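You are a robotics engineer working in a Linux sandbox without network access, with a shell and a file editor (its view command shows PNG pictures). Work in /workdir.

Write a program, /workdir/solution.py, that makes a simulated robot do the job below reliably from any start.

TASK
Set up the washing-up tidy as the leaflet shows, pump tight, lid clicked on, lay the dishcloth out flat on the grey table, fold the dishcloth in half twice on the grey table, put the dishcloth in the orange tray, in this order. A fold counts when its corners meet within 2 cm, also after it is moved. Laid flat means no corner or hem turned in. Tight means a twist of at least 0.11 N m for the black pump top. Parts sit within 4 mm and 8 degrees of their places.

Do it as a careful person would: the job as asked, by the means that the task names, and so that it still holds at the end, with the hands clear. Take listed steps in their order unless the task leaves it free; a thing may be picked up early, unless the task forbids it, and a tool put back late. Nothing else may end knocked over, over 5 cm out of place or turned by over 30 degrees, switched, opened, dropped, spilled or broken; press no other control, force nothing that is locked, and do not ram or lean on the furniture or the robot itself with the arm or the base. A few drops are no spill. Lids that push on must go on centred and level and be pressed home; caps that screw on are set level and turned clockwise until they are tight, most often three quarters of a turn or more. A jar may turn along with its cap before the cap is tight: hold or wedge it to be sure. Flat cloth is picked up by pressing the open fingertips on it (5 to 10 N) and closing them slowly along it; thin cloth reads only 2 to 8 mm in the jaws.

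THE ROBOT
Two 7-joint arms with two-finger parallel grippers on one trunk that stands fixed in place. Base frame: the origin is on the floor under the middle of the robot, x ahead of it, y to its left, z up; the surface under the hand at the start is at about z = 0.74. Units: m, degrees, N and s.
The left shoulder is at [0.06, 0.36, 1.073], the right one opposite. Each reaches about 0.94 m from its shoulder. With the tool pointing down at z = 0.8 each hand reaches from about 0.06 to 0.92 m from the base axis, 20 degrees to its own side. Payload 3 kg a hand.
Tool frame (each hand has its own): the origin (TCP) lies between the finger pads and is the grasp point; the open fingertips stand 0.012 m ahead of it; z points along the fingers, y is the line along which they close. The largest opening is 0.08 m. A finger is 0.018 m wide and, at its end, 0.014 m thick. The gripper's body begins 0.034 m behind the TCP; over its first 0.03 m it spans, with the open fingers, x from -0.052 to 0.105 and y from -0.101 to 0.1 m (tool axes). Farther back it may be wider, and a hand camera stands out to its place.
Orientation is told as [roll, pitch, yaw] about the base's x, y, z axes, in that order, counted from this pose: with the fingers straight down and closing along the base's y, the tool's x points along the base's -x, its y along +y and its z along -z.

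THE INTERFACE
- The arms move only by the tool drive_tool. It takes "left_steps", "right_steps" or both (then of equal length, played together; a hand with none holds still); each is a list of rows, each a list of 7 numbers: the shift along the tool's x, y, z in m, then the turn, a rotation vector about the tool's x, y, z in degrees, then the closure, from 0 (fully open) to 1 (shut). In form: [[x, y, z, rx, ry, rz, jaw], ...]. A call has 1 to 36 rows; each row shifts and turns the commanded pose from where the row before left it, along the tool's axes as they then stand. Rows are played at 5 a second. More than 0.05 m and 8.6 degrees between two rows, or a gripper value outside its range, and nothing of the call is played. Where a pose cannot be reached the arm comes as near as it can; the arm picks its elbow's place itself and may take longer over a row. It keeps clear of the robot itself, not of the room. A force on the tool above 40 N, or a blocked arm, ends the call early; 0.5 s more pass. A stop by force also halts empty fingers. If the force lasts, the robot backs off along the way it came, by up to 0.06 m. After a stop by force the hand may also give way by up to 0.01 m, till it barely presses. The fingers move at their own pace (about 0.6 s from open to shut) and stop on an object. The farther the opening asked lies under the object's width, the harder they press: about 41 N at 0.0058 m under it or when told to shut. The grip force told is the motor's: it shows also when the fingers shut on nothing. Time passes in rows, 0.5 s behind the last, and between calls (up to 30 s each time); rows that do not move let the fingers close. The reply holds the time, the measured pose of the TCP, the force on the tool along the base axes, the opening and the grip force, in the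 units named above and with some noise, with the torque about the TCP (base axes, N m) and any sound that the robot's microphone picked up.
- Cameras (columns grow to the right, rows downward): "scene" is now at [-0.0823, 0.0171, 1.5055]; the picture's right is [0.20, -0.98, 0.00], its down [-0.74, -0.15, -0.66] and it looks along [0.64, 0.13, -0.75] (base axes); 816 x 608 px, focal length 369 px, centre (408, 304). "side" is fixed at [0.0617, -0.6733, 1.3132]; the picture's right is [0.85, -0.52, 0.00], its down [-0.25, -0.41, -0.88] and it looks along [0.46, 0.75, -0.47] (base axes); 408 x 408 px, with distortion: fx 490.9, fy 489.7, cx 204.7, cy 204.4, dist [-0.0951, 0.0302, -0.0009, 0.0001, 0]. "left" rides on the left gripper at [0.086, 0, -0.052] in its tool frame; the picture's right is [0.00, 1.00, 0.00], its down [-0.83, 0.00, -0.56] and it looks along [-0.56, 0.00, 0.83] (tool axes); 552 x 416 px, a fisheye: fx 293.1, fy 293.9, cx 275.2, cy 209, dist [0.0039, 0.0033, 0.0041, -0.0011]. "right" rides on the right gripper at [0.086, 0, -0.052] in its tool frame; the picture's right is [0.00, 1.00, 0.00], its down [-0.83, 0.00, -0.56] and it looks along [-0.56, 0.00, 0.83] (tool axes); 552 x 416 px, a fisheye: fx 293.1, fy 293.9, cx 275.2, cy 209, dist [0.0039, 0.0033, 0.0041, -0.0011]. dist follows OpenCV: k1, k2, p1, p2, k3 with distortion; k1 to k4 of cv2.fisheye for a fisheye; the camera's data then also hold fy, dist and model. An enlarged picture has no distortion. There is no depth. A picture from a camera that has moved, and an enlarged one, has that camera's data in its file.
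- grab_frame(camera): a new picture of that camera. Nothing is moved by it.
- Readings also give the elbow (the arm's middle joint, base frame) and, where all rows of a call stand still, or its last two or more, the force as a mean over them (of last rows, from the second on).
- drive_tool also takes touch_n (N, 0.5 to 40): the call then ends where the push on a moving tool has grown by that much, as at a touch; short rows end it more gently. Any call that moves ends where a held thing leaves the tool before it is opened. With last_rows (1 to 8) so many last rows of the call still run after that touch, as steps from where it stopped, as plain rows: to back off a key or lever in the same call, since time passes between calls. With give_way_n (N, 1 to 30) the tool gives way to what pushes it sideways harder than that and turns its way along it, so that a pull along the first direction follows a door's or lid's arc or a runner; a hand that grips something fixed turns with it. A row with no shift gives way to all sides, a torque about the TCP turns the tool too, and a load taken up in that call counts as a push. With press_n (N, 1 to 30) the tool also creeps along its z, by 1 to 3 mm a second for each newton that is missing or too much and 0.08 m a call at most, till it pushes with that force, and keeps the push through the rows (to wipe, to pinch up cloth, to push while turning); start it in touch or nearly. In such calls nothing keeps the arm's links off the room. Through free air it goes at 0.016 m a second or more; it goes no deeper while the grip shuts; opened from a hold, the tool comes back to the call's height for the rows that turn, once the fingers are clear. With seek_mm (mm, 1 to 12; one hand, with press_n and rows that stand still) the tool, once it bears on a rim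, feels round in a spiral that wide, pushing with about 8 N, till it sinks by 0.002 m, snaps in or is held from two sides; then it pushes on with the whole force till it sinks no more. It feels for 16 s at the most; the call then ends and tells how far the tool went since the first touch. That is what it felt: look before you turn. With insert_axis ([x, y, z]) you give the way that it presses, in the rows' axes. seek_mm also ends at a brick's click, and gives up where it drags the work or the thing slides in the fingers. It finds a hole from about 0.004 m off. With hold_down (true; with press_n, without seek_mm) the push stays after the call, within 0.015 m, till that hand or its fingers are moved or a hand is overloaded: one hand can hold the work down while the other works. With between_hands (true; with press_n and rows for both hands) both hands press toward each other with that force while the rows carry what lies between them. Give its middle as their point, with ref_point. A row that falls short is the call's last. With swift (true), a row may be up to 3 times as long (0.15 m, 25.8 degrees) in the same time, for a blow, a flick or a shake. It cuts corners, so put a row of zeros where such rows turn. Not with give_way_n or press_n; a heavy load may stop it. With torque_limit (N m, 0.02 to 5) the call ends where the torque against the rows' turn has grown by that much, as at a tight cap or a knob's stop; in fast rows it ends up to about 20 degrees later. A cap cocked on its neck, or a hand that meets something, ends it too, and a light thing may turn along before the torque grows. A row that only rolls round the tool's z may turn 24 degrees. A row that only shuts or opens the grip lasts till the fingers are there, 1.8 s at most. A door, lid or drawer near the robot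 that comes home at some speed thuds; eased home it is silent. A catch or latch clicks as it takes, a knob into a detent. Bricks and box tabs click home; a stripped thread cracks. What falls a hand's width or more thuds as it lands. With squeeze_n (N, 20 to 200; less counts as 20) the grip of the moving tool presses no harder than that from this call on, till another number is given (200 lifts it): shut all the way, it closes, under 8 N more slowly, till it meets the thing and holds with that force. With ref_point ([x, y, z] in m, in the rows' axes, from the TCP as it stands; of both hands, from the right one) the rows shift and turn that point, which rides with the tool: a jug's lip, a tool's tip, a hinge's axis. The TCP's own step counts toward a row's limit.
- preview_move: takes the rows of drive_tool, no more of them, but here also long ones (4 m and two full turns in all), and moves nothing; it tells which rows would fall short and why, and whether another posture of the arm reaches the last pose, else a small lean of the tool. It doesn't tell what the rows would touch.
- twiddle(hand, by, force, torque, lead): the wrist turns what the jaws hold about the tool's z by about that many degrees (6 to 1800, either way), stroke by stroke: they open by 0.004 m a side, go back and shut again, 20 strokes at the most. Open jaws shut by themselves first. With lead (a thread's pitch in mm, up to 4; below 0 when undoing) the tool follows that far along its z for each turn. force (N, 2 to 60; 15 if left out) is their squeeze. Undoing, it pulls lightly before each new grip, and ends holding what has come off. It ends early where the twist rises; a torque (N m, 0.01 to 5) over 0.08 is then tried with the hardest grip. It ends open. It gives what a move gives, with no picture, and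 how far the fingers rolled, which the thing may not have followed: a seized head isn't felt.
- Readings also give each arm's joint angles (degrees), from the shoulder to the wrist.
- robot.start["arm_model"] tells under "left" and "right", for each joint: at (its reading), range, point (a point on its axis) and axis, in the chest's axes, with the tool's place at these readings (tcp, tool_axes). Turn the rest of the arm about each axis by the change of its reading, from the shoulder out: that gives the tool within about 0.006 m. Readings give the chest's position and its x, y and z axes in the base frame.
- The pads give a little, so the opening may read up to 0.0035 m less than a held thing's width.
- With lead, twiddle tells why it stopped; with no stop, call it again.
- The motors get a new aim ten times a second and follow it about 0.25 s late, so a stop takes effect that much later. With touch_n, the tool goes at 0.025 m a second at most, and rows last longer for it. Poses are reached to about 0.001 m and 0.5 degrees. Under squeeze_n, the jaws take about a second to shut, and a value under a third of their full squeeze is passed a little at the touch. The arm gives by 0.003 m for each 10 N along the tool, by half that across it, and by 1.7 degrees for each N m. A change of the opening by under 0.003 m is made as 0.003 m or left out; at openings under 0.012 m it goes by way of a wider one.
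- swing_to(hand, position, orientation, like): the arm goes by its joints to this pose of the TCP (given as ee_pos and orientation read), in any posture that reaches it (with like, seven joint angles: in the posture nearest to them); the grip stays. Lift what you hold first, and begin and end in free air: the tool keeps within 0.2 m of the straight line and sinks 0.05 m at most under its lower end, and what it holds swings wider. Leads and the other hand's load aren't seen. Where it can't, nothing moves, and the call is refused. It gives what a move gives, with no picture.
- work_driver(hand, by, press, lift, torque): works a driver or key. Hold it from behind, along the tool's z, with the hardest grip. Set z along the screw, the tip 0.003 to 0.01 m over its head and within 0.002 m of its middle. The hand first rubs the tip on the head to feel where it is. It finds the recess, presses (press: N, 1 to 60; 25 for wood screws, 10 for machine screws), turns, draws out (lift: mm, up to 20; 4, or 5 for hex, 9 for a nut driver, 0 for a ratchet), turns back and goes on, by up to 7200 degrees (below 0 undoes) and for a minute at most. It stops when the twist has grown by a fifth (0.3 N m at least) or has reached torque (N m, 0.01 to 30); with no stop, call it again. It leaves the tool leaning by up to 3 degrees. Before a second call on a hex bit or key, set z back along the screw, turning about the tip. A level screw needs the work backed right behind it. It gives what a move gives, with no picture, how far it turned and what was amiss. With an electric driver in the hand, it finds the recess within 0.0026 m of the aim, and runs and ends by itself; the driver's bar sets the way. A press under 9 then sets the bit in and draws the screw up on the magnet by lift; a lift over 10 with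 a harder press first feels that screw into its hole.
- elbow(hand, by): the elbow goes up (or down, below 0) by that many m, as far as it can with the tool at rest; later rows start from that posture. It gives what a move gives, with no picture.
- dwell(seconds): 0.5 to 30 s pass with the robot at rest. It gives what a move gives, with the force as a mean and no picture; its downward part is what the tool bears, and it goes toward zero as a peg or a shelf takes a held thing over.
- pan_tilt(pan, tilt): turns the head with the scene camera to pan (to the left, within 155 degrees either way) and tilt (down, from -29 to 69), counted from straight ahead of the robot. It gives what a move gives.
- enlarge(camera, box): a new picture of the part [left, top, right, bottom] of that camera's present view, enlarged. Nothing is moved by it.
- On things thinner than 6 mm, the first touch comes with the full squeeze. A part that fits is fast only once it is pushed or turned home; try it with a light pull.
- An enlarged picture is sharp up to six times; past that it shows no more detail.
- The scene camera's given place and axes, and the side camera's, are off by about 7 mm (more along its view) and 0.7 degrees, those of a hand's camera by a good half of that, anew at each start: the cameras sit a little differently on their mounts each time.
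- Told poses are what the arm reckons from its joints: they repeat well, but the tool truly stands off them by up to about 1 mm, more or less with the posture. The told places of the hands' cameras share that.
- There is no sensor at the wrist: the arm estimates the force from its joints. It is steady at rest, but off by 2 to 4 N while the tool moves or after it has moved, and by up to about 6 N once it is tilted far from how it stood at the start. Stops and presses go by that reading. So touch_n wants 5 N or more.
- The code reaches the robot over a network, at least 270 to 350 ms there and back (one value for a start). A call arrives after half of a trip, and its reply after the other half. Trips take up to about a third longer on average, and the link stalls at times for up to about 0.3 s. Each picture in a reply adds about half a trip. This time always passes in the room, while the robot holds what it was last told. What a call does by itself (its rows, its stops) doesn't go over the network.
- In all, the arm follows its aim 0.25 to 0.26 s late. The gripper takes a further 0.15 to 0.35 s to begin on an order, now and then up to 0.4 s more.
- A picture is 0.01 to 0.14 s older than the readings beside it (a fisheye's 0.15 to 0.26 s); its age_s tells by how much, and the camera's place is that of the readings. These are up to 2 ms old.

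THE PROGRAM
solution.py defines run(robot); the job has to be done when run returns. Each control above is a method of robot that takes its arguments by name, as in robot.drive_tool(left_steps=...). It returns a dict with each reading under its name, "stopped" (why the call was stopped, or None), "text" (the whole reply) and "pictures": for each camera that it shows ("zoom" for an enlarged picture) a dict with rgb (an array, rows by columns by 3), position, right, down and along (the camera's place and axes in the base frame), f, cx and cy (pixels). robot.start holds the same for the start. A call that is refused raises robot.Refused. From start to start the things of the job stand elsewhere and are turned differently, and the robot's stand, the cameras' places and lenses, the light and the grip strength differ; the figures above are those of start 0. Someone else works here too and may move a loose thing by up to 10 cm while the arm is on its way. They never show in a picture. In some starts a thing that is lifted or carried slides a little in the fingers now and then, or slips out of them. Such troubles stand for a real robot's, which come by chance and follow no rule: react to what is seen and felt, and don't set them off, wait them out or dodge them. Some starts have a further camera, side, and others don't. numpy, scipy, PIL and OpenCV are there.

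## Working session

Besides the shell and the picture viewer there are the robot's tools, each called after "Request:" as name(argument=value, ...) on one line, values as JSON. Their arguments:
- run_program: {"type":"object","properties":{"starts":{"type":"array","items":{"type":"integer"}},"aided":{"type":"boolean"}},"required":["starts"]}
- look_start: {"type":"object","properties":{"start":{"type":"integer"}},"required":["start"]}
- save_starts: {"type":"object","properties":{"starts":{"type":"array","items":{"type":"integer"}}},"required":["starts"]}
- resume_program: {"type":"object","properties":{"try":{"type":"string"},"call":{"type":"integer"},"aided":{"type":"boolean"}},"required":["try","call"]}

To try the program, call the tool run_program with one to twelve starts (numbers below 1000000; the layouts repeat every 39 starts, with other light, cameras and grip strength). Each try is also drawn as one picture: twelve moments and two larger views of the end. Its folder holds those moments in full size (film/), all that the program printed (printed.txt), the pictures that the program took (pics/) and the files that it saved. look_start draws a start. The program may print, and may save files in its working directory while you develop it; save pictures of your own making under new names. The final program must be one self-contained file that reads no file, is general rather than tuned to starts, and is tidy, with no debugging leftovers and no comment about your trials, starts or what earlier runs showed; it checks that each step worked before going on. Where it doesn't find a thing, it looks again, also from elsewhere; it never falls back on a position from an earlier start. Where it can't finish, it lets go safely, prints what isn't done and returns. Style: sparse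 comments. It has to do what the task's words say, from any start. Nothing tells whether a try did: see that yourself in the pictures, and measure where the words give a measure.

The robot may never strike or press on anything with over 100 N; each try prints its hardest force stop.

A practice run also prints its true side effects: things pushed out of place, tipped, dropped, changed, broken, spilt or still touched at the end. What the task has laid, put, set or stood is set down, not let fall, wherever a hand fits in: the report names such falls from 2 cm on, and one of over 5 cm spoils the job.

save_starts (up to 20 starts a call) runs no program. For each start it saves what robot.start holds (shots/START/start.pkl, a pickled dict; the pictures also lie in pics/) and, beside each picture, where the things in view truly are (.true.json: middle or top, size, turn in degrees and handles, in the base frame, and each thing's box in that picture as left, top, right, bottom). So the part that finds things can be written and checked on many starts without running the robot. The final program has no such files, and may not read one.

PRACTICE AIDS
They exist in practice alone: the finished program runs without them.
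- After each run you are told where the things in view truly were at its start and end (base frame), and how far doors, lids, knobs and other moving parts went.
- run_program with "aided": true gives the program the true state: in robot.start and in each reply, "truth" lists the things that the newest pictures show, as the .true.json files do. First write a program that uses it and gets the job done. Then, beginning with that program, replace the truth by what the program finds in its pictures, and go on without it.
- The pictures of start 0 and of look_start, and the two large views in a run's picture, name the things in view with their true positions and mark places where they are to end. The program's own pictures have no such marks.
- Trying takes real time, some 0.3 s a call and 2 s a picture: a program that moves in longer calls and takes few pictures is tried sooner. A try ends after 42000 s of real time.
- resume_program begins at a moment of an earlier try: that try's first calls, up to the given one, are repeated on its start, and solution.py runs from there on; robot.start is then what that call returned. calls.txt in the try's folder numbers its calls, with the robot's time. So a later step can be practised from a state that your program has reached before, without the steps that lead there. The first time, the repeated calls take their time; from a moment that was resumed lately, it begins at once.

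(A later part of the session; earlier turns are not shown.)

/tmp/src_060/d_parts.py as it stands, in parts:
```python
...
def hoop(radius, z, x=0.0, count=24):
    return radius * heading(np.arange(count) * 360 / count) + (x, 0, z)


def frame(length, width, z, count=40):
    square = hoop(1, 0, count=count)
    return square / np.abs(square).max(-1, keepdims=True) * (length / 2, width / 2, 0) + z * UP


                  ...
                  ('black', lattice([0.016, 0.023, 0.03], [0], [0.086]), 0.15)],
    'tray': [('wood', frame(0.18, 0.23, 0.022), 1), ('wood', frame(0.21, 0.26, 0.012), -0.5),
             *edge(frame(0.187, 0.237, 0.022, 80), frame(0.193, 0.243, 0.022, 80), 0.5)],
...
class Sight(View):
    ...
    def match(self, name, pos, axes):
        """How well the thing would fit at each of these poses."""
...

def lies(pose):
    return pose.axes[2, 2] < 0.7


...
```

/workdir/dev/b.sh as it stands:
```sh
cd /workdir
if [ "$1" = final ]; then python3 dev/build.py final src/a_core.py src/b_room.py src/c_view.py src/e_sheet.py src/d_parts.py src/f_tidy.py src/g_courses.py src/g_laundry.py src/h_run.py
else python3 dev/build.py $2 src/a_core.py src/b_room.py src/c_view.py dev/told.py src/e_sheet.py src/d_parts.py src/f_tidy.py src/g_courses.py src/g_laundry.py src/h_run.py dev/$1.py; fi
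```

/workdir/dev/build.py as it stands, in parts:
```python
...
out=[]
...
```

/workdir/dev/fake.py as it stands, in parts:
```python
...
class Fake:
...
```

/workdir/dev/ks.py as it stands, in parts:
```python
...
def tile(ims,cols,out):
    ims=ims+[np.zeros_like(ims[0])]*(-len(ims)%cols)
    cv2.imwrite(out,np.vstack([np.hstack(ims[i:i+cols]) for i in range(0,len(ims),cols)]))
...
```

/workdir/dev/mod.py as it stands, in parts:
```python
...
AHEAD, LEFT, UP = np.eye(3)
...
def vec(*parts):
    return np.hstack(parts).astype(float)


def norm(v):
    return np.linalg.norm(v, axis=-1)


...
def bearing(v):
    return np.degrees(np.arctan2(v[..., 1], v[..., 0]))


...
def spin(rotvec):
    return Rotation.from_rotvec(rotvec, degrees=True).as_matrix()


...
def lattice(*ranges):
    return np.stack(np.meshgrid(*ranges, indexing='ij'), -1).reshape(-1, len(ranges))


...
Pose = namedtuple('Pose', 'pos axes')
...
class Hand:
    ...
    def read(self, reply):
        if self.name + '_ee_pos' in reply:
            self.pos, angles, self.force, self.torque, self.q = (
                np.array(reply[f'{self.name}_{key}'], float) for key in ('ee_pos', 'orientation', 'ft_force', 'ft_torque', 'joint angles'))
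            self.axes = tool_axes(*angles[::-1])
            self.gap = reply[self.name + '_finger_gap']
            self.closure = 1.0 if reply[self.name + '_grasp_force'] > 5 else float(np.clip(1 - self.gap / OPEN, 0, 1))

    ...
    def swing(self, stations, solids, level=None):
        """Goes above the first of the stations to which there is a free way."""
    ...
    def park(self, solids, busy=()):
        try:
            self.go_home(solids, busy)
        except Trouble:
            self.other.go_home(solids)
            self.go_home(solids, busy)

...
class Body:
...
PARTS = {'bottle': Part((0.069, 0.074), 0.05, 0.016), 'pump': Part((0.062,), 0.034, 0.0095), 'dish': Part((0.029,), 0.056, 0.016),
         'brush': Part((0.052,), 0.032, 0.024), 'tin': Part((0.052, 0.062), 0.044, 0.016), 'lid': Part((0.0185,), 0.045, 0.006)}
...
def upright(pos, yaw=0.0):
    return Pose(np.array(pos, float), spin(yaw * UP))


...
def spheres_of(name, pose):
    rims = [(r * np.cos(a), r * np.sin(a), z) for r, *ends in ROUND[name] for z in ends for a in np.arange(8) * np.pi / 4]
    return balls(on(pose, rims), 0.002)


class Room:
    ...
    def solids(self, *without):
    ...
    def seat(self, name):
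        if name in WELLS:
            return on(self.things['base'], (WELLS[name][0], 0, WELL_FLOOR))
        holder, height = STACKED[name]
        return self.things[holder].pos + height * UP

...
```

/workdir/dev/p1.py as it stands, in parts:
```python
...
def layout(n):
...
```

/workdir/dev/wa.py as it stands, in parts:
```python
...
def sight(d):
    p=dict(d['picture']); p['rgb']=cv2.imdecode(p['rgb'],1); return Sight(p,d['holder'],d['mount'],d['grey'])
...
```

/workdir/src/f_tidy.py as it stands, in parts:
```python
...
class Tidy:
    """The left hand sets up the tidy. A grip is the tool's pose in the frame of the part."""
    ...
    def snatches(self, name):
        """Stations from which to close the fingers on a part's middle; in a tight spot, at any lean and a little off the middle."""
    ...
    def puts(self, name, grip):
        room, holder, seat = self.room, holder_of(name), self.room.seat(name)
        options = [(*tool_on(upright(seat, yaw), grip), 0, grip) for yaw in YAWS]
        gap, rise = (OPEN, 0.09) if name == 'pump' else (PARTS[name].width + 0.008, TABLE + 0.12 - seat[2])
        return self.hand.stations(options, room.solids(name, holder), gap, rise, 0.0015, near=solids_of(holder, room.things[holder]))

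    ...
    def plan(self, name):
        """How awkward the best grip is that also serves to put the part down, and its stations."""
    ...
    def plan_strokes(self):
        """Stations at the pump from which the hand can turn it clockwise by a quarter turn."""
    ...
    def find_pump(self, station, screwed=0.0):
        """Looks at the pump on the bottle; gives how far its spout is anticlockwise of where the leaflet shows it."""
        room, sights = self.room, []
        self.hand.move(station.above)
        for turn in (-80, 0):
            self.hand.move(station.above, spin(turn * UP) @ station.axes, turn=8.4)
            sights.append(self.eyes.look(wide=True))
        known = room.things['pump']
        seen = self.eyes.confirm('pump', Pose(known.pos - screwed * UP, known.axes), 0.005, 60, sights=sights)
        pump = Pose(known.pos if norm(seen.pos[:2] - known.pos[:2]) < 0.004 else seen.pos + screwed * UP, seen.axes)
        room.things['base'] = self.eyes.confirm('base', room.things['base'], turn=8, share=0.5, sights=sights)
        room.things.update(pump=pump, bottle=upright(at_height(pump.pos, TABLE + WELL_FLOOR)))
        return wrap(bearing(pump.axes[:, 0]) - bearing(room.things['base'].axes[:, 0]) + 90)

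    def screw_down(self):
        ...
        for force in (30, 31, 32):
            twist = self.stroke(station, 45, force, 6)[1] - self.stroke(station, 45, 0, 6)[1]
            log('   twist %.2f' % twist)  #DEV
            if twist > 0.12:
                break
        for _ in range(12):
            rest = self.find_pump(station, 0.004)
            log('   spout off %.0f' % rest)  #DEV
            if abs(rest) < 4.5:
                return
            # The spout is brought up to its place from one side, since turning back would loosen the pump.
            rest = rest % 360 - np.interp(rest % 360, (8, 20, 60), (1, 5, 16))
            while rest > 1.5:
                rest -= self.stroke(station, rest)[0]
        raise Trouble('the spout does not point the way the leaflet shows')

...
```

```bash
cd /workdir; python3 - <<'E'
p='src/d_parts.py'; s=open(p).read()
s=s.replace("""    'tray': [('wood', frame(0.18""","""    'spout': [('sharp', hoop(0.0088, 0.0897, count=36), 1), ('sharp', lattice(np.linspace(0.012, 0.032, 16), [-0.0031, 0.0031], [0.089]), 1),
              ('sharp', hoop(0.006, 0.0897), -0.7), ('sharp', lattice(np.linspace(0.012, 0.032, 16), [0], [0.089]), -0.7)],
    'tray': [('wood', frame(0.18""")
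s=s.replace('''def lies(pose):
''','''def spout_axes(sights, pump):
    """The turn of an upright pump, from the edges of its top; each picture may be a little off on its own."""
    turns, shifts = spin(np.arange(-15, 15.1, 0.5)[:, None] * UP) @ pump.axes, 0.0005 * lattice(range(-6, 7), range(-6, 7), [0])
    pos, axes = np.tile(pump.pos + shifts, (len(turns), 1)), np.repeat(turns, len(shifts), 0)
    return turns[sum(sight.match('spout', pos, axes).reshape(len(turns), -1).max(1) for sight in sights).argmax()]


def lies(pose):
''')
open(p,'w').write(s)
p='src/f_tidy.py'; s=open(p).read()
old="""        pump = Pose(known.pos if norm(seen.pos[:2] - known.pos[:2]) < 0.004 else seen.pos + screwed * UP, seen.axes)
"""
new="""        pos = known.pos if norm(seen.pos[:2] - known.pos[:2]) < 0.004 else seen.pos + screwed * UP
        pump = Pose(pos, spout_axes(sights, seen) if screwed else seen.axes)
"""
assert old in s
s=s.replace(old,new).replace("if abs(rest) < 4.5:","if -4.5 < rest < 3.5:")
open(p,'w').write(s)
E
sh dev/b.sh r_mix mod; sh dev/b.sh final; cd dev; cat > wf.py <<'E'
from p1 import *
from multiprocessing import Pool
mod.trace=lambda *a:None; mod.log=lambda *a:None
def one(n):
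  rng=np.random.default_rng(n); out=[]
  for k in range(2):
    f=Fake(n); body=Body(f); room=layout(n); room.wall-=0.002*k; job=Tidy(body,room,None); h=body.left; s=''
    for name,p in room.things.items(): room.things[name]=Pose(p.pos+vec(rng.normal(0,.001,2),0),p.axes)
    body.right.park(room.solids()); h.park(room.solids())
    for name in PARTS:
        cost,st=job.plan(name)
        try:
            if not st: s+=' %s:NONE(%s)'%(name,'snatch' if job.snatches(name) else 'NO SNATCH')
            else:
                g=h.swing(st,room.solids()).tag
                if cost>6: s+=' %s:%.1f'%(name,cost)
                h.load=spheres_of(name,Pose(-g.pos@g.axes,g.axes.T)); room.things.pop(name)
                h.swing(job.puts(name,g),room.solids(),level=None if name=='pump' else 12)
        except Trouble as e: s+=' %s:!!%s'%(name,e)
        h.load=np.zeros((0,4))
        room.things[name]=upright(room.seat(name),bearing(room.things['base'].axes[:,0])-90); room.fitted.append(name)
        if name=='pump' and not job.plan_strokes(): s+=' strokes:NONE'
    out.append(s)
  return '%d %s'%(n,' |'.join(out))
with Pool(2) as p:
    for r in p.imap(one,range(39)): print(r,flush=True)
E
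time OMP_NUM_THREADS=1 OPENBLAS_NUM_THREADS=1 timeout 560 python3 wf.py
```

```text
0  pump:6.2 | pump:6.3
1  |
2  |
3  pump:8.0 | pump:NONE(snatch) brush:6.2
4  pump:6.2 | pump:6.1
5  |
6  pump:NONE(snatch) | pump:NONE(snatch)
7  tin:6.4 | tin:6.5
8  brush:6.4 | brush:7.2
9  pump:NONE(snatch) | pump:NONE(snatch)
10  |
11  pump:NONE(snatch) |
12  pump:NONE(snatch) | pump:NONE(snatch)
13  pump:NONE(snatch) | pump:NONE(snatch)
14  pump:6.4 | pump:6.4
15  |
16  pump:NONE(snatch) | pump:NONE(snatch)
17  |
18  pump:6.7 | pump:6.8
19  |
20  pump:NONE(snatch) | pump:NONE(snatch)
21  |
22  pump:NONE(snatch) | pump:NONE(snatch)
23  |
24  pump:NONE(snatch) | pump:NONE(snatch)
25  pump:NONE(snatch) | pump:NONE(snatch)
26  pump:8.3 | pump:NONE(snatch)
27  |
28  pump:6.1 | pump:6.3
29  pump:NONE(snatch) | pump:NONE(snatch)
30  pump:NONE(snatch) | pump:NONE(snatch)
31  pump:NONE(snatch) | pump:NONE(snatch)
32  pump:NONE(snatch) | pump:NONE(snatch)
33  pump:NONE(snatch) strokes:NONE | pump:NONE(snatch) strokes:NONE
34  pump:NONE(snatch) | pump:NONE(snatch)
35  |
36  pump:NONE(snatch) | pump:NONE(snatch)
37  pump:NONE(snatch) | pump:NONE(snatch)
38  |
real	2m8.981s
user	4m5.349s
sys	0m6.197s
```

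```bash
cd /workdir; sh dev/b.sh final; python3 -c "import solution"; wc -l solution.py; awk 'length>150' solution.py | wc -l; grep -n "log(\|told(\|#DEV\|sys\.\|open(" solution.py | head; python3 -m pyflakes solution.py 2>/dev/null | head; rm -rf /tmp/src_066; cp -r src /tmp/src_066; cp solution.py /tmp/solution_066.py; ls runs | sed 's/.*start//' | sort -n | uniq | awk '$1>400 && $1<1000' | tr '\n' ' '
```

```text
2357 solution.py
0
657:        red, green, blue = np.log(cv2.GaussianBlur(view.sample(self.grid), (0, 0), 0.9) + 6).transpose(2, 0, 1)
883:    return np.log(cv2.GaussianBlur(rgb, (0, 0), 0.7) + 4)
412 416 417 421 423 429 449 
```

Request:
run_program(starts=[460,462,466,468,471,474,477,480,484,490,492,493])

```text
start 460: the program ran to its end; ended at 1249 s after 498 calls; force stops 0; side effects: none; picture: runs/066_start460/film.png
truly, at the start (base frame, m): tidy base middle [0.71, 0.435, 0.751], turned -93.0 degrees; brown soap bottle middle [0.814, 0.458, 0.789], turned 61.0 degrees; brush dish middle [0.509, 0.352, 0.754], turned 28.0 degrees; steel tin middle [0.606, 0.359, 0.777], turned 165.0 degrees; round pot brush middle [0.515, 0.526, 0.772], turned 150.0 degrees; black pump top middle [0.658, 0.625, 0.754], turned 52.0 degrees; wooden tin lid middle [0.468, 0.609, 0.748], turned -18.0 degrees; dishcloth middle [0.689, 0.142, 0.755], its own corners [[0.643, 0.145, 0.741], [0.668, 0.044, 0.747], [0.702, 0.047, 0.741], [0.685, 0.2, 0.742]], 32% lying open; grey table top [0.748, 0.19, 0.74], turned -90.0 degrees; tray top [0.536, -0.13, 0.744], turned -95.0 degrees; pump block middle [0.538, 0.445, 0.768], turned -61.0 degrees; orange tray middle [0.536, -0.13, 0.751], turned -95.0 degrees
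truly, at the end (base frame, m): tidy base middle [0.709, 0.435, 0.751], turned -92.0 degrees; brown soap bottle middle [0.713, 0.506, 0.795], turned -21.0 degrees; brush dish middle [0.71, 0.434, 0.76], turned -142.0 degrees; steel tin middle [0.143, 0.12, 0.083], turned 82.0 degrees; round pot brush middle [0.711, 0.432, 0.782], turned -167.0 degrees; black pump top middle [0.705, 0.506, 0.827], turned -91.0 degrees; wooden tin lid middle [0.468, 0.609, 0.748], turned -18.0 degrees; dishcloth middle [0.615, 0.46, 0.764], its own corners [[0.589, 0.422, 0.741], [0.656, 0.493, 0.741], [0.629, 0.54, 0.741], [0.551, 0.489, 0.741]], 15% lying open; grey table top [0.748, 0.19, 0.74], turned -90.0 degrees; tray top [0.536, -0.13, 0.744], turned -95.0 degrees; pump block middle [0.53, 0.457, 0.768], turned -68.0 degrees
Not done: setting up the tidy; laying out, folding and stowing the dishcloth (cannot find the tin).

start 462: the program ran to its end; ended at 1203 s after 522 calls; force stops 0; side effects: none; picture: runs/066_start462/film.png
truly, at the start (base frame, m): tidy base middle [0.723, 0.419, 0.751], turned -95.0 degrees; brown soap bottle middle [0.611, 0.491, 0.789], turned 82.0 degrees; brush dish middle [0.465, 0.24, 0.754], turned 172.0 degrees; steel tin middle [0.557, 0.194, 0.777], turned 101.0 degrees; round pot brush middle [0.643, 0.206, 0.772], turned 47.0 degrees; black pump top middle [0.505, 0.524, 0.754], turned 59.0 degrees; wooden tin lid middle [0.435, 0.312, 0.748], turned -91.0 degrees; dishcloth middle [0.626, 0.044, 0.756], its own corners [[0.6, 0.06, 0.741], [0.568, 0.0, 0.762], [0.607, -0.04, 0.741], [0.726, 0.146, 0.741]], 30% lying open; grey table top [0.748, 0.09, 0.74], turned -90.0 degrees; tray top [0.722,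 -0.196, 0.744], turned -108.0 degrees; orange tray middle [0.722, -0.196, 0.751], turned -108.0 degrees; pump block middle [0.62, 0.388, 0.768], turned -90.0 degrees
truly, at the end (base frame, m): tidy base middle [0.722, 0.39, 0.751], turned -94.0 degrees; brown soap bottle middle [0.727, 0.458, 0.795], turned 80.0 degrees; brush dish middle [0.721, 0.389, 0.76], turned 61.0 degrees; steel tin middle [0.718, 0.319, 0.783], turned 117.0 degrees; round pot brush middle [0.722, 0.389, 0.782], turned -21.0 degrees; black pump top middle [0.719, 0.459, 0.827], turned -93.0 degrees; wooden tin lid middle [0.718, 0.319, 0.823], turned -51.0 degrees; dishcloth middle [0.715, -0.188, 0.748], its own corners [[0.661, -0.101, 0.752], [0.654, -0.102, 0.745], [0.658, -0.1, 0.75], [0.662, -0.099, 0.751]], 27% lying open; grey table top [0.748, 0.09, 0.74], turned -90.0 degrees; tray top [0.721, -0.197, 0.744], turned -109.0 degrees; pump block middle [0.62, 0.388, 0.768], turned -90.0 degrees
The tidy is set up and the folded dishcloth is in the tray.

start 466: the program ran to its end; ended at 1026 s after 444 calls; force stops 0; side effects: none; picture: runs/066_start466/film.png
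truly, at the start (base frame, m): tidy base middle [0.605, 0.371, 0.751], turned -87.0 degrees; brown soap bottle middle [0.725, 0.374, 0.789], turned 158.0 degrees; brush dish middle [0.429, 0.419, 0.754], turned -164.0 degrees; steel tin middle [0.589, 0.196, 0.777], turned 52.0 degrees; round pot brush middle [0.372, 0.255, 0.772], turned -81.0 degrees; black pump top middle [0.506, 0.516, 0.754], turned -83.0 degrees; wooden tin lid middle [0.488, 0.29, 0.748], turned 66.0 degrees; dishcloth middle [0.541, 0.021, 0.757], its own corners [[0.512, 0.043, 0.741], [0.477, -0.019, 0.749], [0.538, -0.079, 0.745], [0.652, 0.116, 0.741]], 31% lying open; grey table top [0.648, 0.09, 0.74], turned -90.0 degrees; tray top [0.602, -0.159, 0.744], turned -98.0 degrees; pump block middle [0.512, 0.369, 0.768], turned -65.0 degrees; orange tray middle [0.602, -0.159, 0.751], turned -98.0 degrees
truly, at the end (base frame, m): tidy base middle [0.606, 0.371, 0.751], turned -87.0 degrees; brown soap bottle middle [0.602, 0.44, 0.795], turned -10.0 degrees; brush dish middle [0.606, 0.371, 0.76], turned 57.0 degrees; steel tin middle [0.61, 0.301, 0.783], turned 53.0 degrees; round pot brush middle [0.607, 0.371, 0.782], turned -172.0 degrees; black pump top middle [0.594, 0.439, 0.827], turned -86.0 degrees; wooden tin lid middle [0.61, 0.301, 0.823], turned 96.0 degrees; dishcloth middle [0.596, -0.15, 0.748], its own corners [[0.524, -0.078, 0.752], [0.524, -0.075, 0.745], [0.523, -0.075, 0.749], [0.523, -0.076, 0.751]], 26% lying open; grey table top [0.648, 0.09, 0.74], turned -90.0 degrees; tray top [0.602, -0.159, 0.744], turned -98.0 degrees; pump block middle [0.512, 0.369, 0.768], turned -65.0 degrees; drip stand insert middle [0.774, -0.635, 0.937], turned -90.0 degrees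; drip stand middle [0.779, -0.635, 0.926], turned -90.0 degrees
The tidy is set up and the folded dishcloth is in the tray.

start 468: the program ran to its end; ended at 979 s after 444 calls; force stops 0; side effects: none; picture: runs/066_start468/film.png
truly, at the start (base frame, m): tidy base middle [0.737, 0.398, 0.751], turned 91.0 degrees; brown soap bottle middle [0.527, 0.503, 0.789], turned 24.0 degrees; brush dish middle [0.478, 0.295, 0.754], turned 95.0 degrees; steel tin middle [0.61, 0.525, 0.777], turned -11.0 degrees; round pot brush middle [0.485, 0.383, 0.772], turned 107.0 degrees; black pump top middle [0.606, 0.327, 0.754], turned -64.0 degrees; wooden tin lid middle [0.639, 0.242, 0.748], turned -25.0 degrees; dishcloth middle [0.654, 0.066, 0.756], its own corners [[0.624, 0.073, 0.741], [0.607, 0.003, 0.748], [0.685, -0.021, 0.741], [0.691, 0.191, 0.741]], 28% lying open; grey table top [0.748, 0.14, 0.74], turned -90.0 degrees; tray top [0.556, -0.181, 0.744], turned -96.0 degrees; orange tray middle [0.556, -0.181, 0.751], turned -96.0 degrees; pump block middle [0.589, 0.421, 0.768], turned -72.0 degrees
truly, at the end (base frame, m): tidy base middle [0.737, 0.397, 0.751], turned 90.0 degrees; brown soap bottle middle [0.737, 0.327, 0.795], turned 72.0 degrees; brush dish middle [0.736, 0.399, 0.76], turned 105.0 degrees; steel tin middle [0.738, 0.466, 0.783], turned -21.0 degrees; round pot brush middle [0.734, 0.399, 0.782], turned -132.0 degrees; black pump top middle [0.746, 0.328, 0.827], turned 92.0 degrees; wooden tin lid middle [0.738, 0.466, 0.823], turned -14.0 degrees; dishcloth middle [0.544, -0.171, 0.748], its own corners [[0.47, -0.101, 0.753], [0.473, -0.095, 0.745], [0.471, -0.096, 0.748], [0.471, -0.096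, 0.752]], 26% lying open; grey table top [0.748, 0.14, 0.74], turned -90.0 degrees; tray top [0.553, -0.18, 0.744], turned -96.0 degrees; pump block middle [0.589, 0.421, 0.768], turned -72.0 degrees
The tidy is set up and the folded dishcloth is in the tray.

start 471: the program ran to its end; ended at 1007 s after 428 calls; force stops 0; side effects: none; picture: runs/066_start471/film.png
truly, at the start (base frame, m): tidy base middle [0.598, 0.44, 0.751], turned -4.0 degrees; brown soap bottle middle [0.401, 0.389, 0.789], turned -25.0 degrees; brush dish middle [0.36, 0.129, 0.754], turned 49.0 degrees; steel tin middle [0.612, 0.202, 0.777], turned -81.0 degrees; round pot brush middle [0.424, 0.495, 0.772], turned -159.0 degrees; black pump top middle [0.602, 0.292, 0.754], turned -131.0 degrees; wooden tin lid middle [0.448, 0.202, 0.748], turned 20.0 degrees; dishcloth middle [0.54, 0.022, 0.759], its own corners [[0.514, 0.026, 0.741], [0.48, -0.049, 0.75], [0.543, -0.063, 0.743], [0.619, 0.145, 0.741]], 29% lying open; grey table top [0.648, 0.09, 0.74], turned -90.0 degrees; tray top [0.506, -0.174, 0.744], turned -80.0 degrees; pump block middle [0.511, 0.35, 0.768], turned -91.0 degrees; orange tray middle [0.506, -0.174, 0.751], turned -80.0 degrees; tidy leaflet middle [0.84, 0.24, 0.873], turned -90.0 degrees
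truly, at the end (base frame, m): tidy base middle [0.598, 0.44, 0.751], turned -4.0 degrees; brown soap bottle middle [0.529, 0.446, 0.795], turned 179.0 degrees; brush dish middle [0.598, 0.439, 0.76], turned -1.0 degrees; steel tin middle [0.667, 0.435, 0.783], turned -122.0 degrees; round pot brush middle [0.598, 0.438, 0.782], turned -139.0 degrees; black pump top middle [0.528, 0.437, 0.827], turned -1.0 degrees; wooden tin lid middle [0.667, 0.435, 0.823], turned 77.0 degrees; dishcloth middle [0.495, -0.167, 0.748], its own corners [[0.402, -0.122, 0.75], [0.402, -0.123, 0.745], [0.404, -0.123, 0.747], [0.402, -0.119, 0.748]], 26% lying open; grey table top [0.648, 0.09, 0.74], turned -90.0 degrees; tray top [0.504, -0.174, 0.744], turned -80.0 degrees; pump block middle [0.511, 0.35, 0.768], turned -91.0 degrees; drip stand insert middle [0.774, -0.635, 0.937], turned -90.0 degrees; drip stand middle [0.779, -0.635, 0.926], turned -90.0 degrees
The tidy is set up and the folded dishcloth is in the tray.

start 474: the program ran to its end; ended at 1269 s after 538 calls; force stops 0; side effects: none; picture: runs/066_start474/film.png
truly, at the start (base frame, m): tidy base middle [0.712, 0.293, 0.751], turned 89.0 degrees; brown soap bottle middle [0.718, 0.522, 0.789], turned 74.0 degrees; brush dish middle [0.611, 0.445, 0.754], turned 25.0 degrees; steel tin middle [0.447, 0.201, 0.777], turned -145.0 degrees; round pot brush middle [0.613, 0.196, 0.772], turned -21.0 degrees; black pump top middle [0.418, 0.46, 0.754], turned 96.0 degrees; wooden tin lid middle [0.605, 0.279, 0.748], turned -152.0 degrees; dishcloth middle [0.592, 0.031, 0.759], its own corners [[0.576, 0.046, 0.741], [0.542, -0.019, 0.768], [0.567, -0.038, 0.808], [0.712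, 0.112, 0.745]], 21% lying open; grey table top [0.698, 0.09, 0.74], turned -90.0 degrees; tray top [0.551, -0.172, 0.744], turned -82.0 degrees; pump block middle [0.527, 0.359, 0.768], turned -111.0 degrees; orange tray middle [0.551, -0.172, 0.751], turned -82.0 degrees
truly, at the end (base frame, m): tidy base middle [0.712, 0.293, 0.751], turned 88.0 degrees; brown soap bottle middle [0.71, 0.222, 0.795], turned -158.0 degrees; brush dish middle [0.712, 0.293, 0.76], turned -145.0 degrees; steel tin middle [0.714, 0.363, 0.783], turned -165.0 degrees; round pot brush middle [0.711, 0.291, 0.782], turned -2.0 degrees; black pump top middle [0.719, 0.221, 0.827], turned 88.0 degrees; wooden tin lid middle [0.714, 0.363, 0.823], turned -112.0 degrees; dishcloth middle [0.542, -0.168, 0.748], its own corners [[0.451, -0.112, 0.747], [0.455, -0.123, 0.761], [0.454, -0.116, 0.752], [0.457, -0.108, 0.751]], 26% lying open; grey table top [0.698, 0.09, 0.74], turned -90.0 degrees; tray top [0.551, -0.172, 0.744], turned -83.0 degrees; pump block middle [0.527, 0.359, 0.768], turned -111.0 degrees
The tidy is set up and the folded dishcloth is in the tray.

start 477: the program ran to its end; ended at 1103 s after 469 calls; force stops 0; side effects: none; picture: runs/066_start477/film.png
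truly, at the start (base frame, m): tidy base middle [0.793, 0.359, 0.751], turned 101.0 degrees; brown soap bottle middle [0.576, 0.505, 0.789], turned 75.0 degrees; brush dish middle [0.509, 0.406, 0.754], turned 81.0 degrees; steel tin middle [0.613, 0.214, 0.777], turned 105.0 degrees; round pot brush middle [0.501, 0.482, 0.772], turned 8.0 degrees; black pump top middle [0.703, 0.486, 0.761], turned 25.0 degrees; wooden tin lid middle [0.539, 0.315, 0.748], turned -16.0 degrees; dishcloth middle [0.678, -0.014, 0.757], its own corners [[0.653, -0.008, 0.741], [0.63, -0.069, 0.749], [0.662, -0.104, 0.741], [0.769, 0.093, 0.751]], 28% lying open; grey table top [0.748, 0.09, 0.74], turned -90.0 degrees; tray top [0.659, -0.226, 0.744], turned -87.0 degrees; pump block middle [0.61, 0.397, 0.768], turned -68.0 degrees; orange tray middle [0.659, -0.226, 0.751], turned -87.0 degrees
truly, at the end (base frame, m): tidy base middle [0.792, 0.361, 0.751], turned 101.0 degrees; brown soap bottle middle [0.807, 0.291, 0.795], turned -164.0 degrees; brush dish middle [0.793, 0.362, 0.76], turned -169.0 degrees; steel tin middle [0.78, 0.429, 0.783], turned 155.0 degrees; round pot brush middle [0.792, 0.36, 0.782], turned -11.0 degrees; black pump top middle [0.815, 0.293, 0.827], turned 102.0 degrees; wooden tin lid middle [0.78, 0.429, 0.823], turned 44.0 degrees; dishcloth middle [0.651, -0.222, 0.748], its own corners [[0.573, -0.153, 0.752], [0.567, -0.159, 0.75], [0.567, -0.164, 0.751], [0.572, -0.155, 0.747]], 27% lying open; grey table top [0.748, 0.09, 0.74], turned -90.0 degrees; tray top [0.659, -0.226, 0.744], turned -87.0 degrees; pump block middle [0.61, 0.397, 0.768], turned -68.0 degrees
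The tidy is set up and the folded dishcloth is in the tray.

start 480: the program ran to its end; ended at 1383 s after 574 calls; force stops 0; side effects: none; picture: runs/066_start480/film.png
truly, at the start (base frame, m): tidy base middle [0.853, 0.324, 0.751], turned -102.0 degrees; brown soap bottle middle [0.731, 0.196, 0.789], turned -6.0 degrees; brush dish middle [0.604, 0.437, 0.754], turned -142.0 degrees; steel tin middle [0.695, 0.278, 0.777], turned 84.0 degrees; round pot brush middle [0.512, 0.339, 0.772], turned 118.0 degrees; black pump top middle [0.479, 0.454, 0.754], turned 133.0 degrees; wooden tin lid middle [0.7, 0.418, 0.748], turned 18.0 degrees; dishcloth middle [0.739, 0.025, 0.761], its own corners [[0.711, 0.038, 0.741], [0.708, -0.05, 0.765], [0.737, -0.059, 0.76], [0.767, 0.116, 0.745]], 20% lying open; grey table top [0.798, 0.09, 0.74], turned -90.0 degrees; tray top [0.66, -0.208, 0.744], turned -94.0 degrees; pump block middle [0.561, 0.242, 0.768], turned -108.0 degrees; orange tray middle [0.66, -0.208, 0.751], turned -94.0 degrees
truly, at the end (base frame, m): tidy base middle [0.851, 0.32, 0.751], turned -102.0 degrees; brown soap bottle middle [0.864, 0.39, 0.795], turned -118.0 degrees; brush dish middle [0.851, 0.32, 0.76], turned 118.0 degrees; steel tin middle [0.838, 0.252, 0.783], turned 143.0 degrees; round pot brush middle [0.852, 0.321, 0.782], turned 168.0 degrees; black pump top middle [0.856, 0.391, 0.827], turned -101.0 degrees; wooden tin lid middle [0.838, 0.252, 0.823], turned -42.0 degrees; dishcloth middle [0.652, -0.202, 0.748], its own corners [[0.577, -0.128, 0.75], [0.58, -0.13, 0.748], [0.579, -0.128, 0.747], [0.577, -0.135, 0.754]], 26% lying open; grey table top [0.798, 0.09, 0.74], turned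 -90.0 degrees; tray top [0.66, -0.209, 0.744], turned -94.0 degrees; pump block middle [0.561, 0.242, 0.768], turned -108.0 degrees
The tidy is set up and the folded dishcloth is in the tray.

start 484: the program ran to its end; ended at 934 s after 415 calls; force stops 0; side effects: none; picture: runs/066_start484/film.png
truly, at the start (base frame, m): tidy base middle [0.742, 0.347, 0.751], turned -70.0 degrees; brown soap bottle middle [0.582, 0.498, 0.789], turned 58.0 degrees; brush dish middle [0.457, 0.264, 0.754], turned 167.0 degrees; steel tin middle [0.615, 0.32, 0.777], turned -90.0 degrees; round pot brush middle [0.479, 0.463, 0.772], turned -144.0 degrees; black pump top middle [0.565, 0.392, 0.761], turned -52.0 degrees; wooden tin lid middle [0.592, 0.243, 0.748], turned 98.0 degrees; dishcloth middle [0.64, 0.069, 0.757], its own corners [[0.612, 0.088, 0.741], [0.564, 0.028, 0.75], [0.641, -0.039, 0.741], [0.744, 0.175, 0.741]], 32% lying open; grey table top [0.748, 0.14, 0.74], turned -90.0 degrees; tray top [0.7, -0.187, 0.744], turned -95.0 degrees; pump block middle [0.599, 0.407, 0.768], turned -84.0 degrees; orange tray middle [0.7, -0.187, 0.751], turned -95.0 degrees
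truly, at the end (base frame, m): tidy base middle [0.741, 0.347, 0.751], turned -69.0 degrees; brown soap bottle middle [0.717, 0.413, 0.795], turned 9.0 degrees; brush dish middle [0.74, 0.346, 0.76], turned 66.0 degrees; steel tin middle [0.765, 0.282, 0.783], turned -89.0 degrees; round pot brush middle [0.74, 0.347, 0.782], turned -124.0 degrees; black pump top middle [0.709, 0.41, 0.827], turned -67.0 degrees; wooden tin lid middle [0.765, 0.282, 0.823], turned 88.0 degrees; dishcloth middle [0.693, -0.18, 0.748], its own corners [[0.622, -0.11, 0.751], [0.617, -0.106, 0.745], [0.618, -0.108, 0.749], [0.623, -0.105, 0.75]], 26% lying open; grey table top [0.748, 0.14, 0.74], turned -90.0 degrees; tray top [0.699, -0.187, 0.744], turned -95.0 degrees; pump block middle [0.599, 0.407, 0.768], turned -84.0 degrees
The tidy is set up and the folded dishcloth is in the tray.

start 490: the program ran to its end; ended at 1229 s after 541 calls; force stops 0; side effects: none; picture: runs/066_start490/film.png
truly, at the start (base frame, m): tidy base middle [0.773, 0.391, 0.751], turned -101.0 degrees; brown soap bottle middle [0.451, 0.438, 0.789], turned -102.0 degrees; brush dish middle [0.486, 0.111, 0.754], turned -33.0 degrees; steel tin middle [0.578, 0.233, 0.777], turned -47.0 degrees; round pot brush middle [0.474, 0.333, 0.772], turned 97.0 degrees; black pump top middle [0.458, 0.242, 0.754], turned 163.0 degrees; wooden tin lid middle [0.556, 0.457, 0.748], turned 40.0 degrees; dishcloth middle [0.651, 0.021, 0.757], its own corners [[0.62, 0.034, 0.741], [0.593, -0.041, 0.748], [0.64, -0.052, 0.741], [0.75, 0.127, 0.741]], 30% lying open; grey table top [0.748, 0.09, 0.74], turned -90.0 degrees; tray top [0.652, -0.168, 0.744], turned -82.0 degrees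; pump block middle [0.632, 0.394, 0.768], turned -93.0 degrees; orange tray middle [0.652, -0.168, 0.751], turned -82.0 degrees
truly, at the end (base frame, m): tidy base middle [0.773, 0.391, 0.751], turned -101.0 degrees; brown soap bottle middle [0.785, 0.46, 0.795], turned -164.0 degrees; brush dish middle [0.773, 0.39, 0.76], turned 8.0 degrees; steel tin middle [0.76, 0.322, 0.783], turned 2.0 degrees; round pot brush middle [0.774, 0.389, 0.782], turned 19.0 degrees; black pump top middle [0.777, 0.461, 0.827], turned -101.0 degrees; wooden tin lid middle [0.76, 0.322, 0.823], turned 20.0 degrees; dishcloth middle [0.64, -0.163, 0.748], its own corners [[0.554, -0.107, 0.753], [0.544, -0.117, 0.745], [0.55, -0.111, 0.749], [0.555, -0.105, 0.75]], 27% lying open; grey table top [0.748, 0.09, 0.74], turned -90.0 degrees; tray top [0.65, -0.168, 0.744], turned -83.0 degrees; pump block middle [0.632, 0.394, 0.768], turned -93.0 degrees
The tidy is set up and the folded dishcloth is in the tray.

start 492: the program ran to its end; ended at 1029 s after 466 calls; force stops 0; side effects: none; picture: runs/066_start492/film.png
truly, at the start (base frame, m): tidy base middle [0.709, 0.355, 0.751], turned -90.0 degrees; brown soap bottle middle [0.568, 0.43, 0.789], turned 13.0 degrees; brush dish middle [0.464, 0.433, 0.754], turned -54.0 degrees; steel tin middle [0.619, 0.199, 0.777], turned -6.0 degrees; round pot brush middle [0.444, 0.237, 0.772], turned -106.0 degrees; black pump top middle [0.806, 0.281, 0.754], turned -2.0 degrees; wooden tin lid middle [0.519, 0.221, 0.748], turned 172.0 degrees; dishcloth middle [0.662, -0.011, 0.757], its own corners [[0.633, 0.014, 0.741], [0.604, -0.056, 0.747], [0.681, -0.1, 0.741], [0.747, 0.086, 0.741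]], 30% lying open; grey table top [0.748, 0.09, 0.74], turned -90.0 degrees; tray top [0.722, -0.205, 0.744], turned -100.0 degrees; pump block middle [0.548, 0.32, 0.768], turned -84.0 degrees; orange tray middle [0.722, -0.205, 0.751], turned -100.0 degrees
truly, at the end (base frame, m): tidy base middle [0.709, 0.355, 0.751], turned -90.0 degrees; brown soap bottle middle [0.71, 0.426, 0.795], turned -178.0 degrees; brush dish middle [0.71, 0.354, 0.76], turned 135.0 degrees; steel tin middle [0.71, 0.284, 0.783], turned -6.0 degrees; round pot brush middle [0.711, 0.356, 0.782], turned -46.0 degrees; black pump top middle [0.702, 0.426, 0.827], turned -90.0 degrees; wooden tin lid middle [0.709, 0.284, 0.824], turned -138.0 degrees; dishcloth middle [0.714, -0.196, 0.748], its own corners [[0.646, -0.121, 0.752], [0.641, -0.122, 0.745], [0.642, -0.12, 0.749], [0.647, -0.118, 0.75]], 26% lying open; grey table top [0.748, 0.09, 0.74], turned -90.0 degrees; tray top [0.72, -0.205, 0.744], turned -100.0 degrees; pump block middle [0.548, 0.32, 0.768], turned -84.0 degrees
The tidy is set up and the folded dishcloth is in the tray.

start 493: the program ran to its end; ended at 1068 s after 466 calls; force stops 0; side effects: none; picture: runs/066_start493/film.png
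truly, at the start (base frame, m): tidy base middle [0.649, 0.354, 0.751], turned 99.0 degrees; brown soap bottle middle [0.426, 0.234, 0.789], turned 158.0 degrees; brush dish middle [0.521, 0.228, 0.754], turned 99.0 degrees; steel tin middle [0.449, 0.123, 0.777], turned 79.0 degrees; round pot brush middle [0.356, 0.429, 0.772], turned -117.0 degrees; black pump top middle [0.42, 0.499, 0.754], turned -136.0 degrees; wooden tin lid middle [0.374, 0.33, 0.748], turned -74.0 degrees; dishcloth middle [0.562, 0.003, 0.758], its own corners [[0.534, 0.005, 0.741], [0.507, -0.072, 0.747], [0.56, -0.085, 0.763], [0.661, 0.118, 0.741]], 30% lying open; grey table top [0.648, 0.09, 0.74], turned -90.0 degrees; tray top [0.486, -0.204, 0.744], turned -71.0 degrees; pump block middle [0.512, 0.372, 0.768], turned -82.0 degrees; tidy leaflet middle [0.878, 0.215, 0.873], turned -89.0 degrees; orange tray middle [0.486, -0.204, 0.751], turned -71.0 degrees
truly, at the end (base frame, m): tidy base middle [0.647, 0.353, 0.751], turned 98.0 degrees; brown soap bottle middle [0.656, 0.284, 0.795], turned -136.0 degrees; brush dish middle [0.648, 0.353, 0.76], turned -131.0 degrees; steel tin middle [0.639, 0.423, 0.783], turned 150.0 degrees; round pot brush middle [0.649, 0.354, 0.782], turned -118.0 degrees; black pump top middle [0.664, 0.285, 0.827], turned 99.0 degrees; wooden tin lid middle [0.639, 0.423, 0.823], turned -13.0 degrees; dishcloth middle [0.475, -0.201, 0.748], its own corners [[0.378, -0.166, 0.751], [0.378, -0.166, 0.745], [0.376, -0.166, 0.748], [0.377, -0.163, 0.749]], 26% lying open; grey table top [0.648, 0.09, 0.74], turned -90.0 degrees; tray top [0.486, -0.204, 0.744], turned -71.0 degrees; pump block middle [0.512, 0.372, 0.768], turned -82.0 degrees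; drip stand insert middle [0.774, -0.635, 0.937], turned -90.0 degrees; drip stand middle [0.779, -0.635, 0.926], turned -90.0 degrees
The tidy is set up and the folded dishcloth is in the tray.
```

```bash
cd /workdir; ls runs/066_start460/pics | grep png | tr '\n' ' ' | cut -c1-1500; echo; ls runs/066_start460/film; cmp solution.py /tmp/solution_066.py && echo same; tail -5 runs/066_start460/calls.txt
```

```text
000_left.png 000_right.png 000_scene.png 000_side.png 004_zoom.png 006_zoom.png 009_zoom.png 012_zoom.png 015_zoom.png 017_zoom.png 022_left.png 030_left.png 039_left.png 065_zoom.png 067_zoom.png 070_zoom.png 075_left.png 089_zoom.png 092_zoom.png 094_zoom.png 099_left.png 106_left.png 126_left.png 132_left.png 135_left.png 208_left.png 210_left.png 222_left.png 224_left.png 232_left.png 234_left.png 241_left.png 243_left.png 248_left.png 254_left.png 262_left.png 267_left.png 276_zoom.png 278_zoom.png 280_zoom.png 284_left.png 291_left.png 298_left.png 302_left.png 313_zoom.png 315_zoom.png 317_zoom.png 322_left.png 332_zoom.png 334_zoom.png 336_zoom.png 339_zoom.png 341_zoom.png 343_zoom.png 345_zoom.png 347_zoom.png 349_zoom.png 364_zoom.png 367_zoom.png 369_zoom.png 371_zoom.png 373_zoom.png 385_zoom.png 387_zoom.png 389_zoom.png 391_zoom.png 393_zoom.png 395_zoom.png 398_zoom.png 400_zoom.png 402_zoom.png 404_zoom.png 406_zoom.png 418_zoom.png 420_zoom.png 422_zoom.png 424_zoom.png 426_zoom.png 428_zoom.png 431_zoom.png 433_zoom.png 435_zoom.png 451_zoom.png 453_zoom.png 455_zoom.png 457_zoom.png 459_zoom.png 461_zoom.png 464_zoom.png 466_zoom.png 468_zoom.png 477_zoom.png 479_zoom.png 482_zoom.png 484_zoom.png 486_zoom.png 488_zoom.png 490_zoom.png 492_zoom.png 494_zoom.png 504_zoom.png 506_zoom.png 508_zoom.png 510_zoom.png 512_zoom.png 514_zoom.png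 516_zoom.png 518_zoom.png 521_zoom.png 534_zoom.png 536_zoom.png 538_zoom.png 541_zoom.png 543_zoom.png 545_zoom.png 547

00_0s.png
01_55s.png
02_99s.png
03_127s.png
04_210s.png
05_293s.png
06_405s.png
07_559s.png
08_788s.png
09_925s.png
10_1086s.png
11_1249s.png
same
494 1234.3 s swing_to
495 1234.7 s enlarge
496 1239.0 s swing_to
497 1239.3 s enlarge
498 1248.4 s swing_to
```

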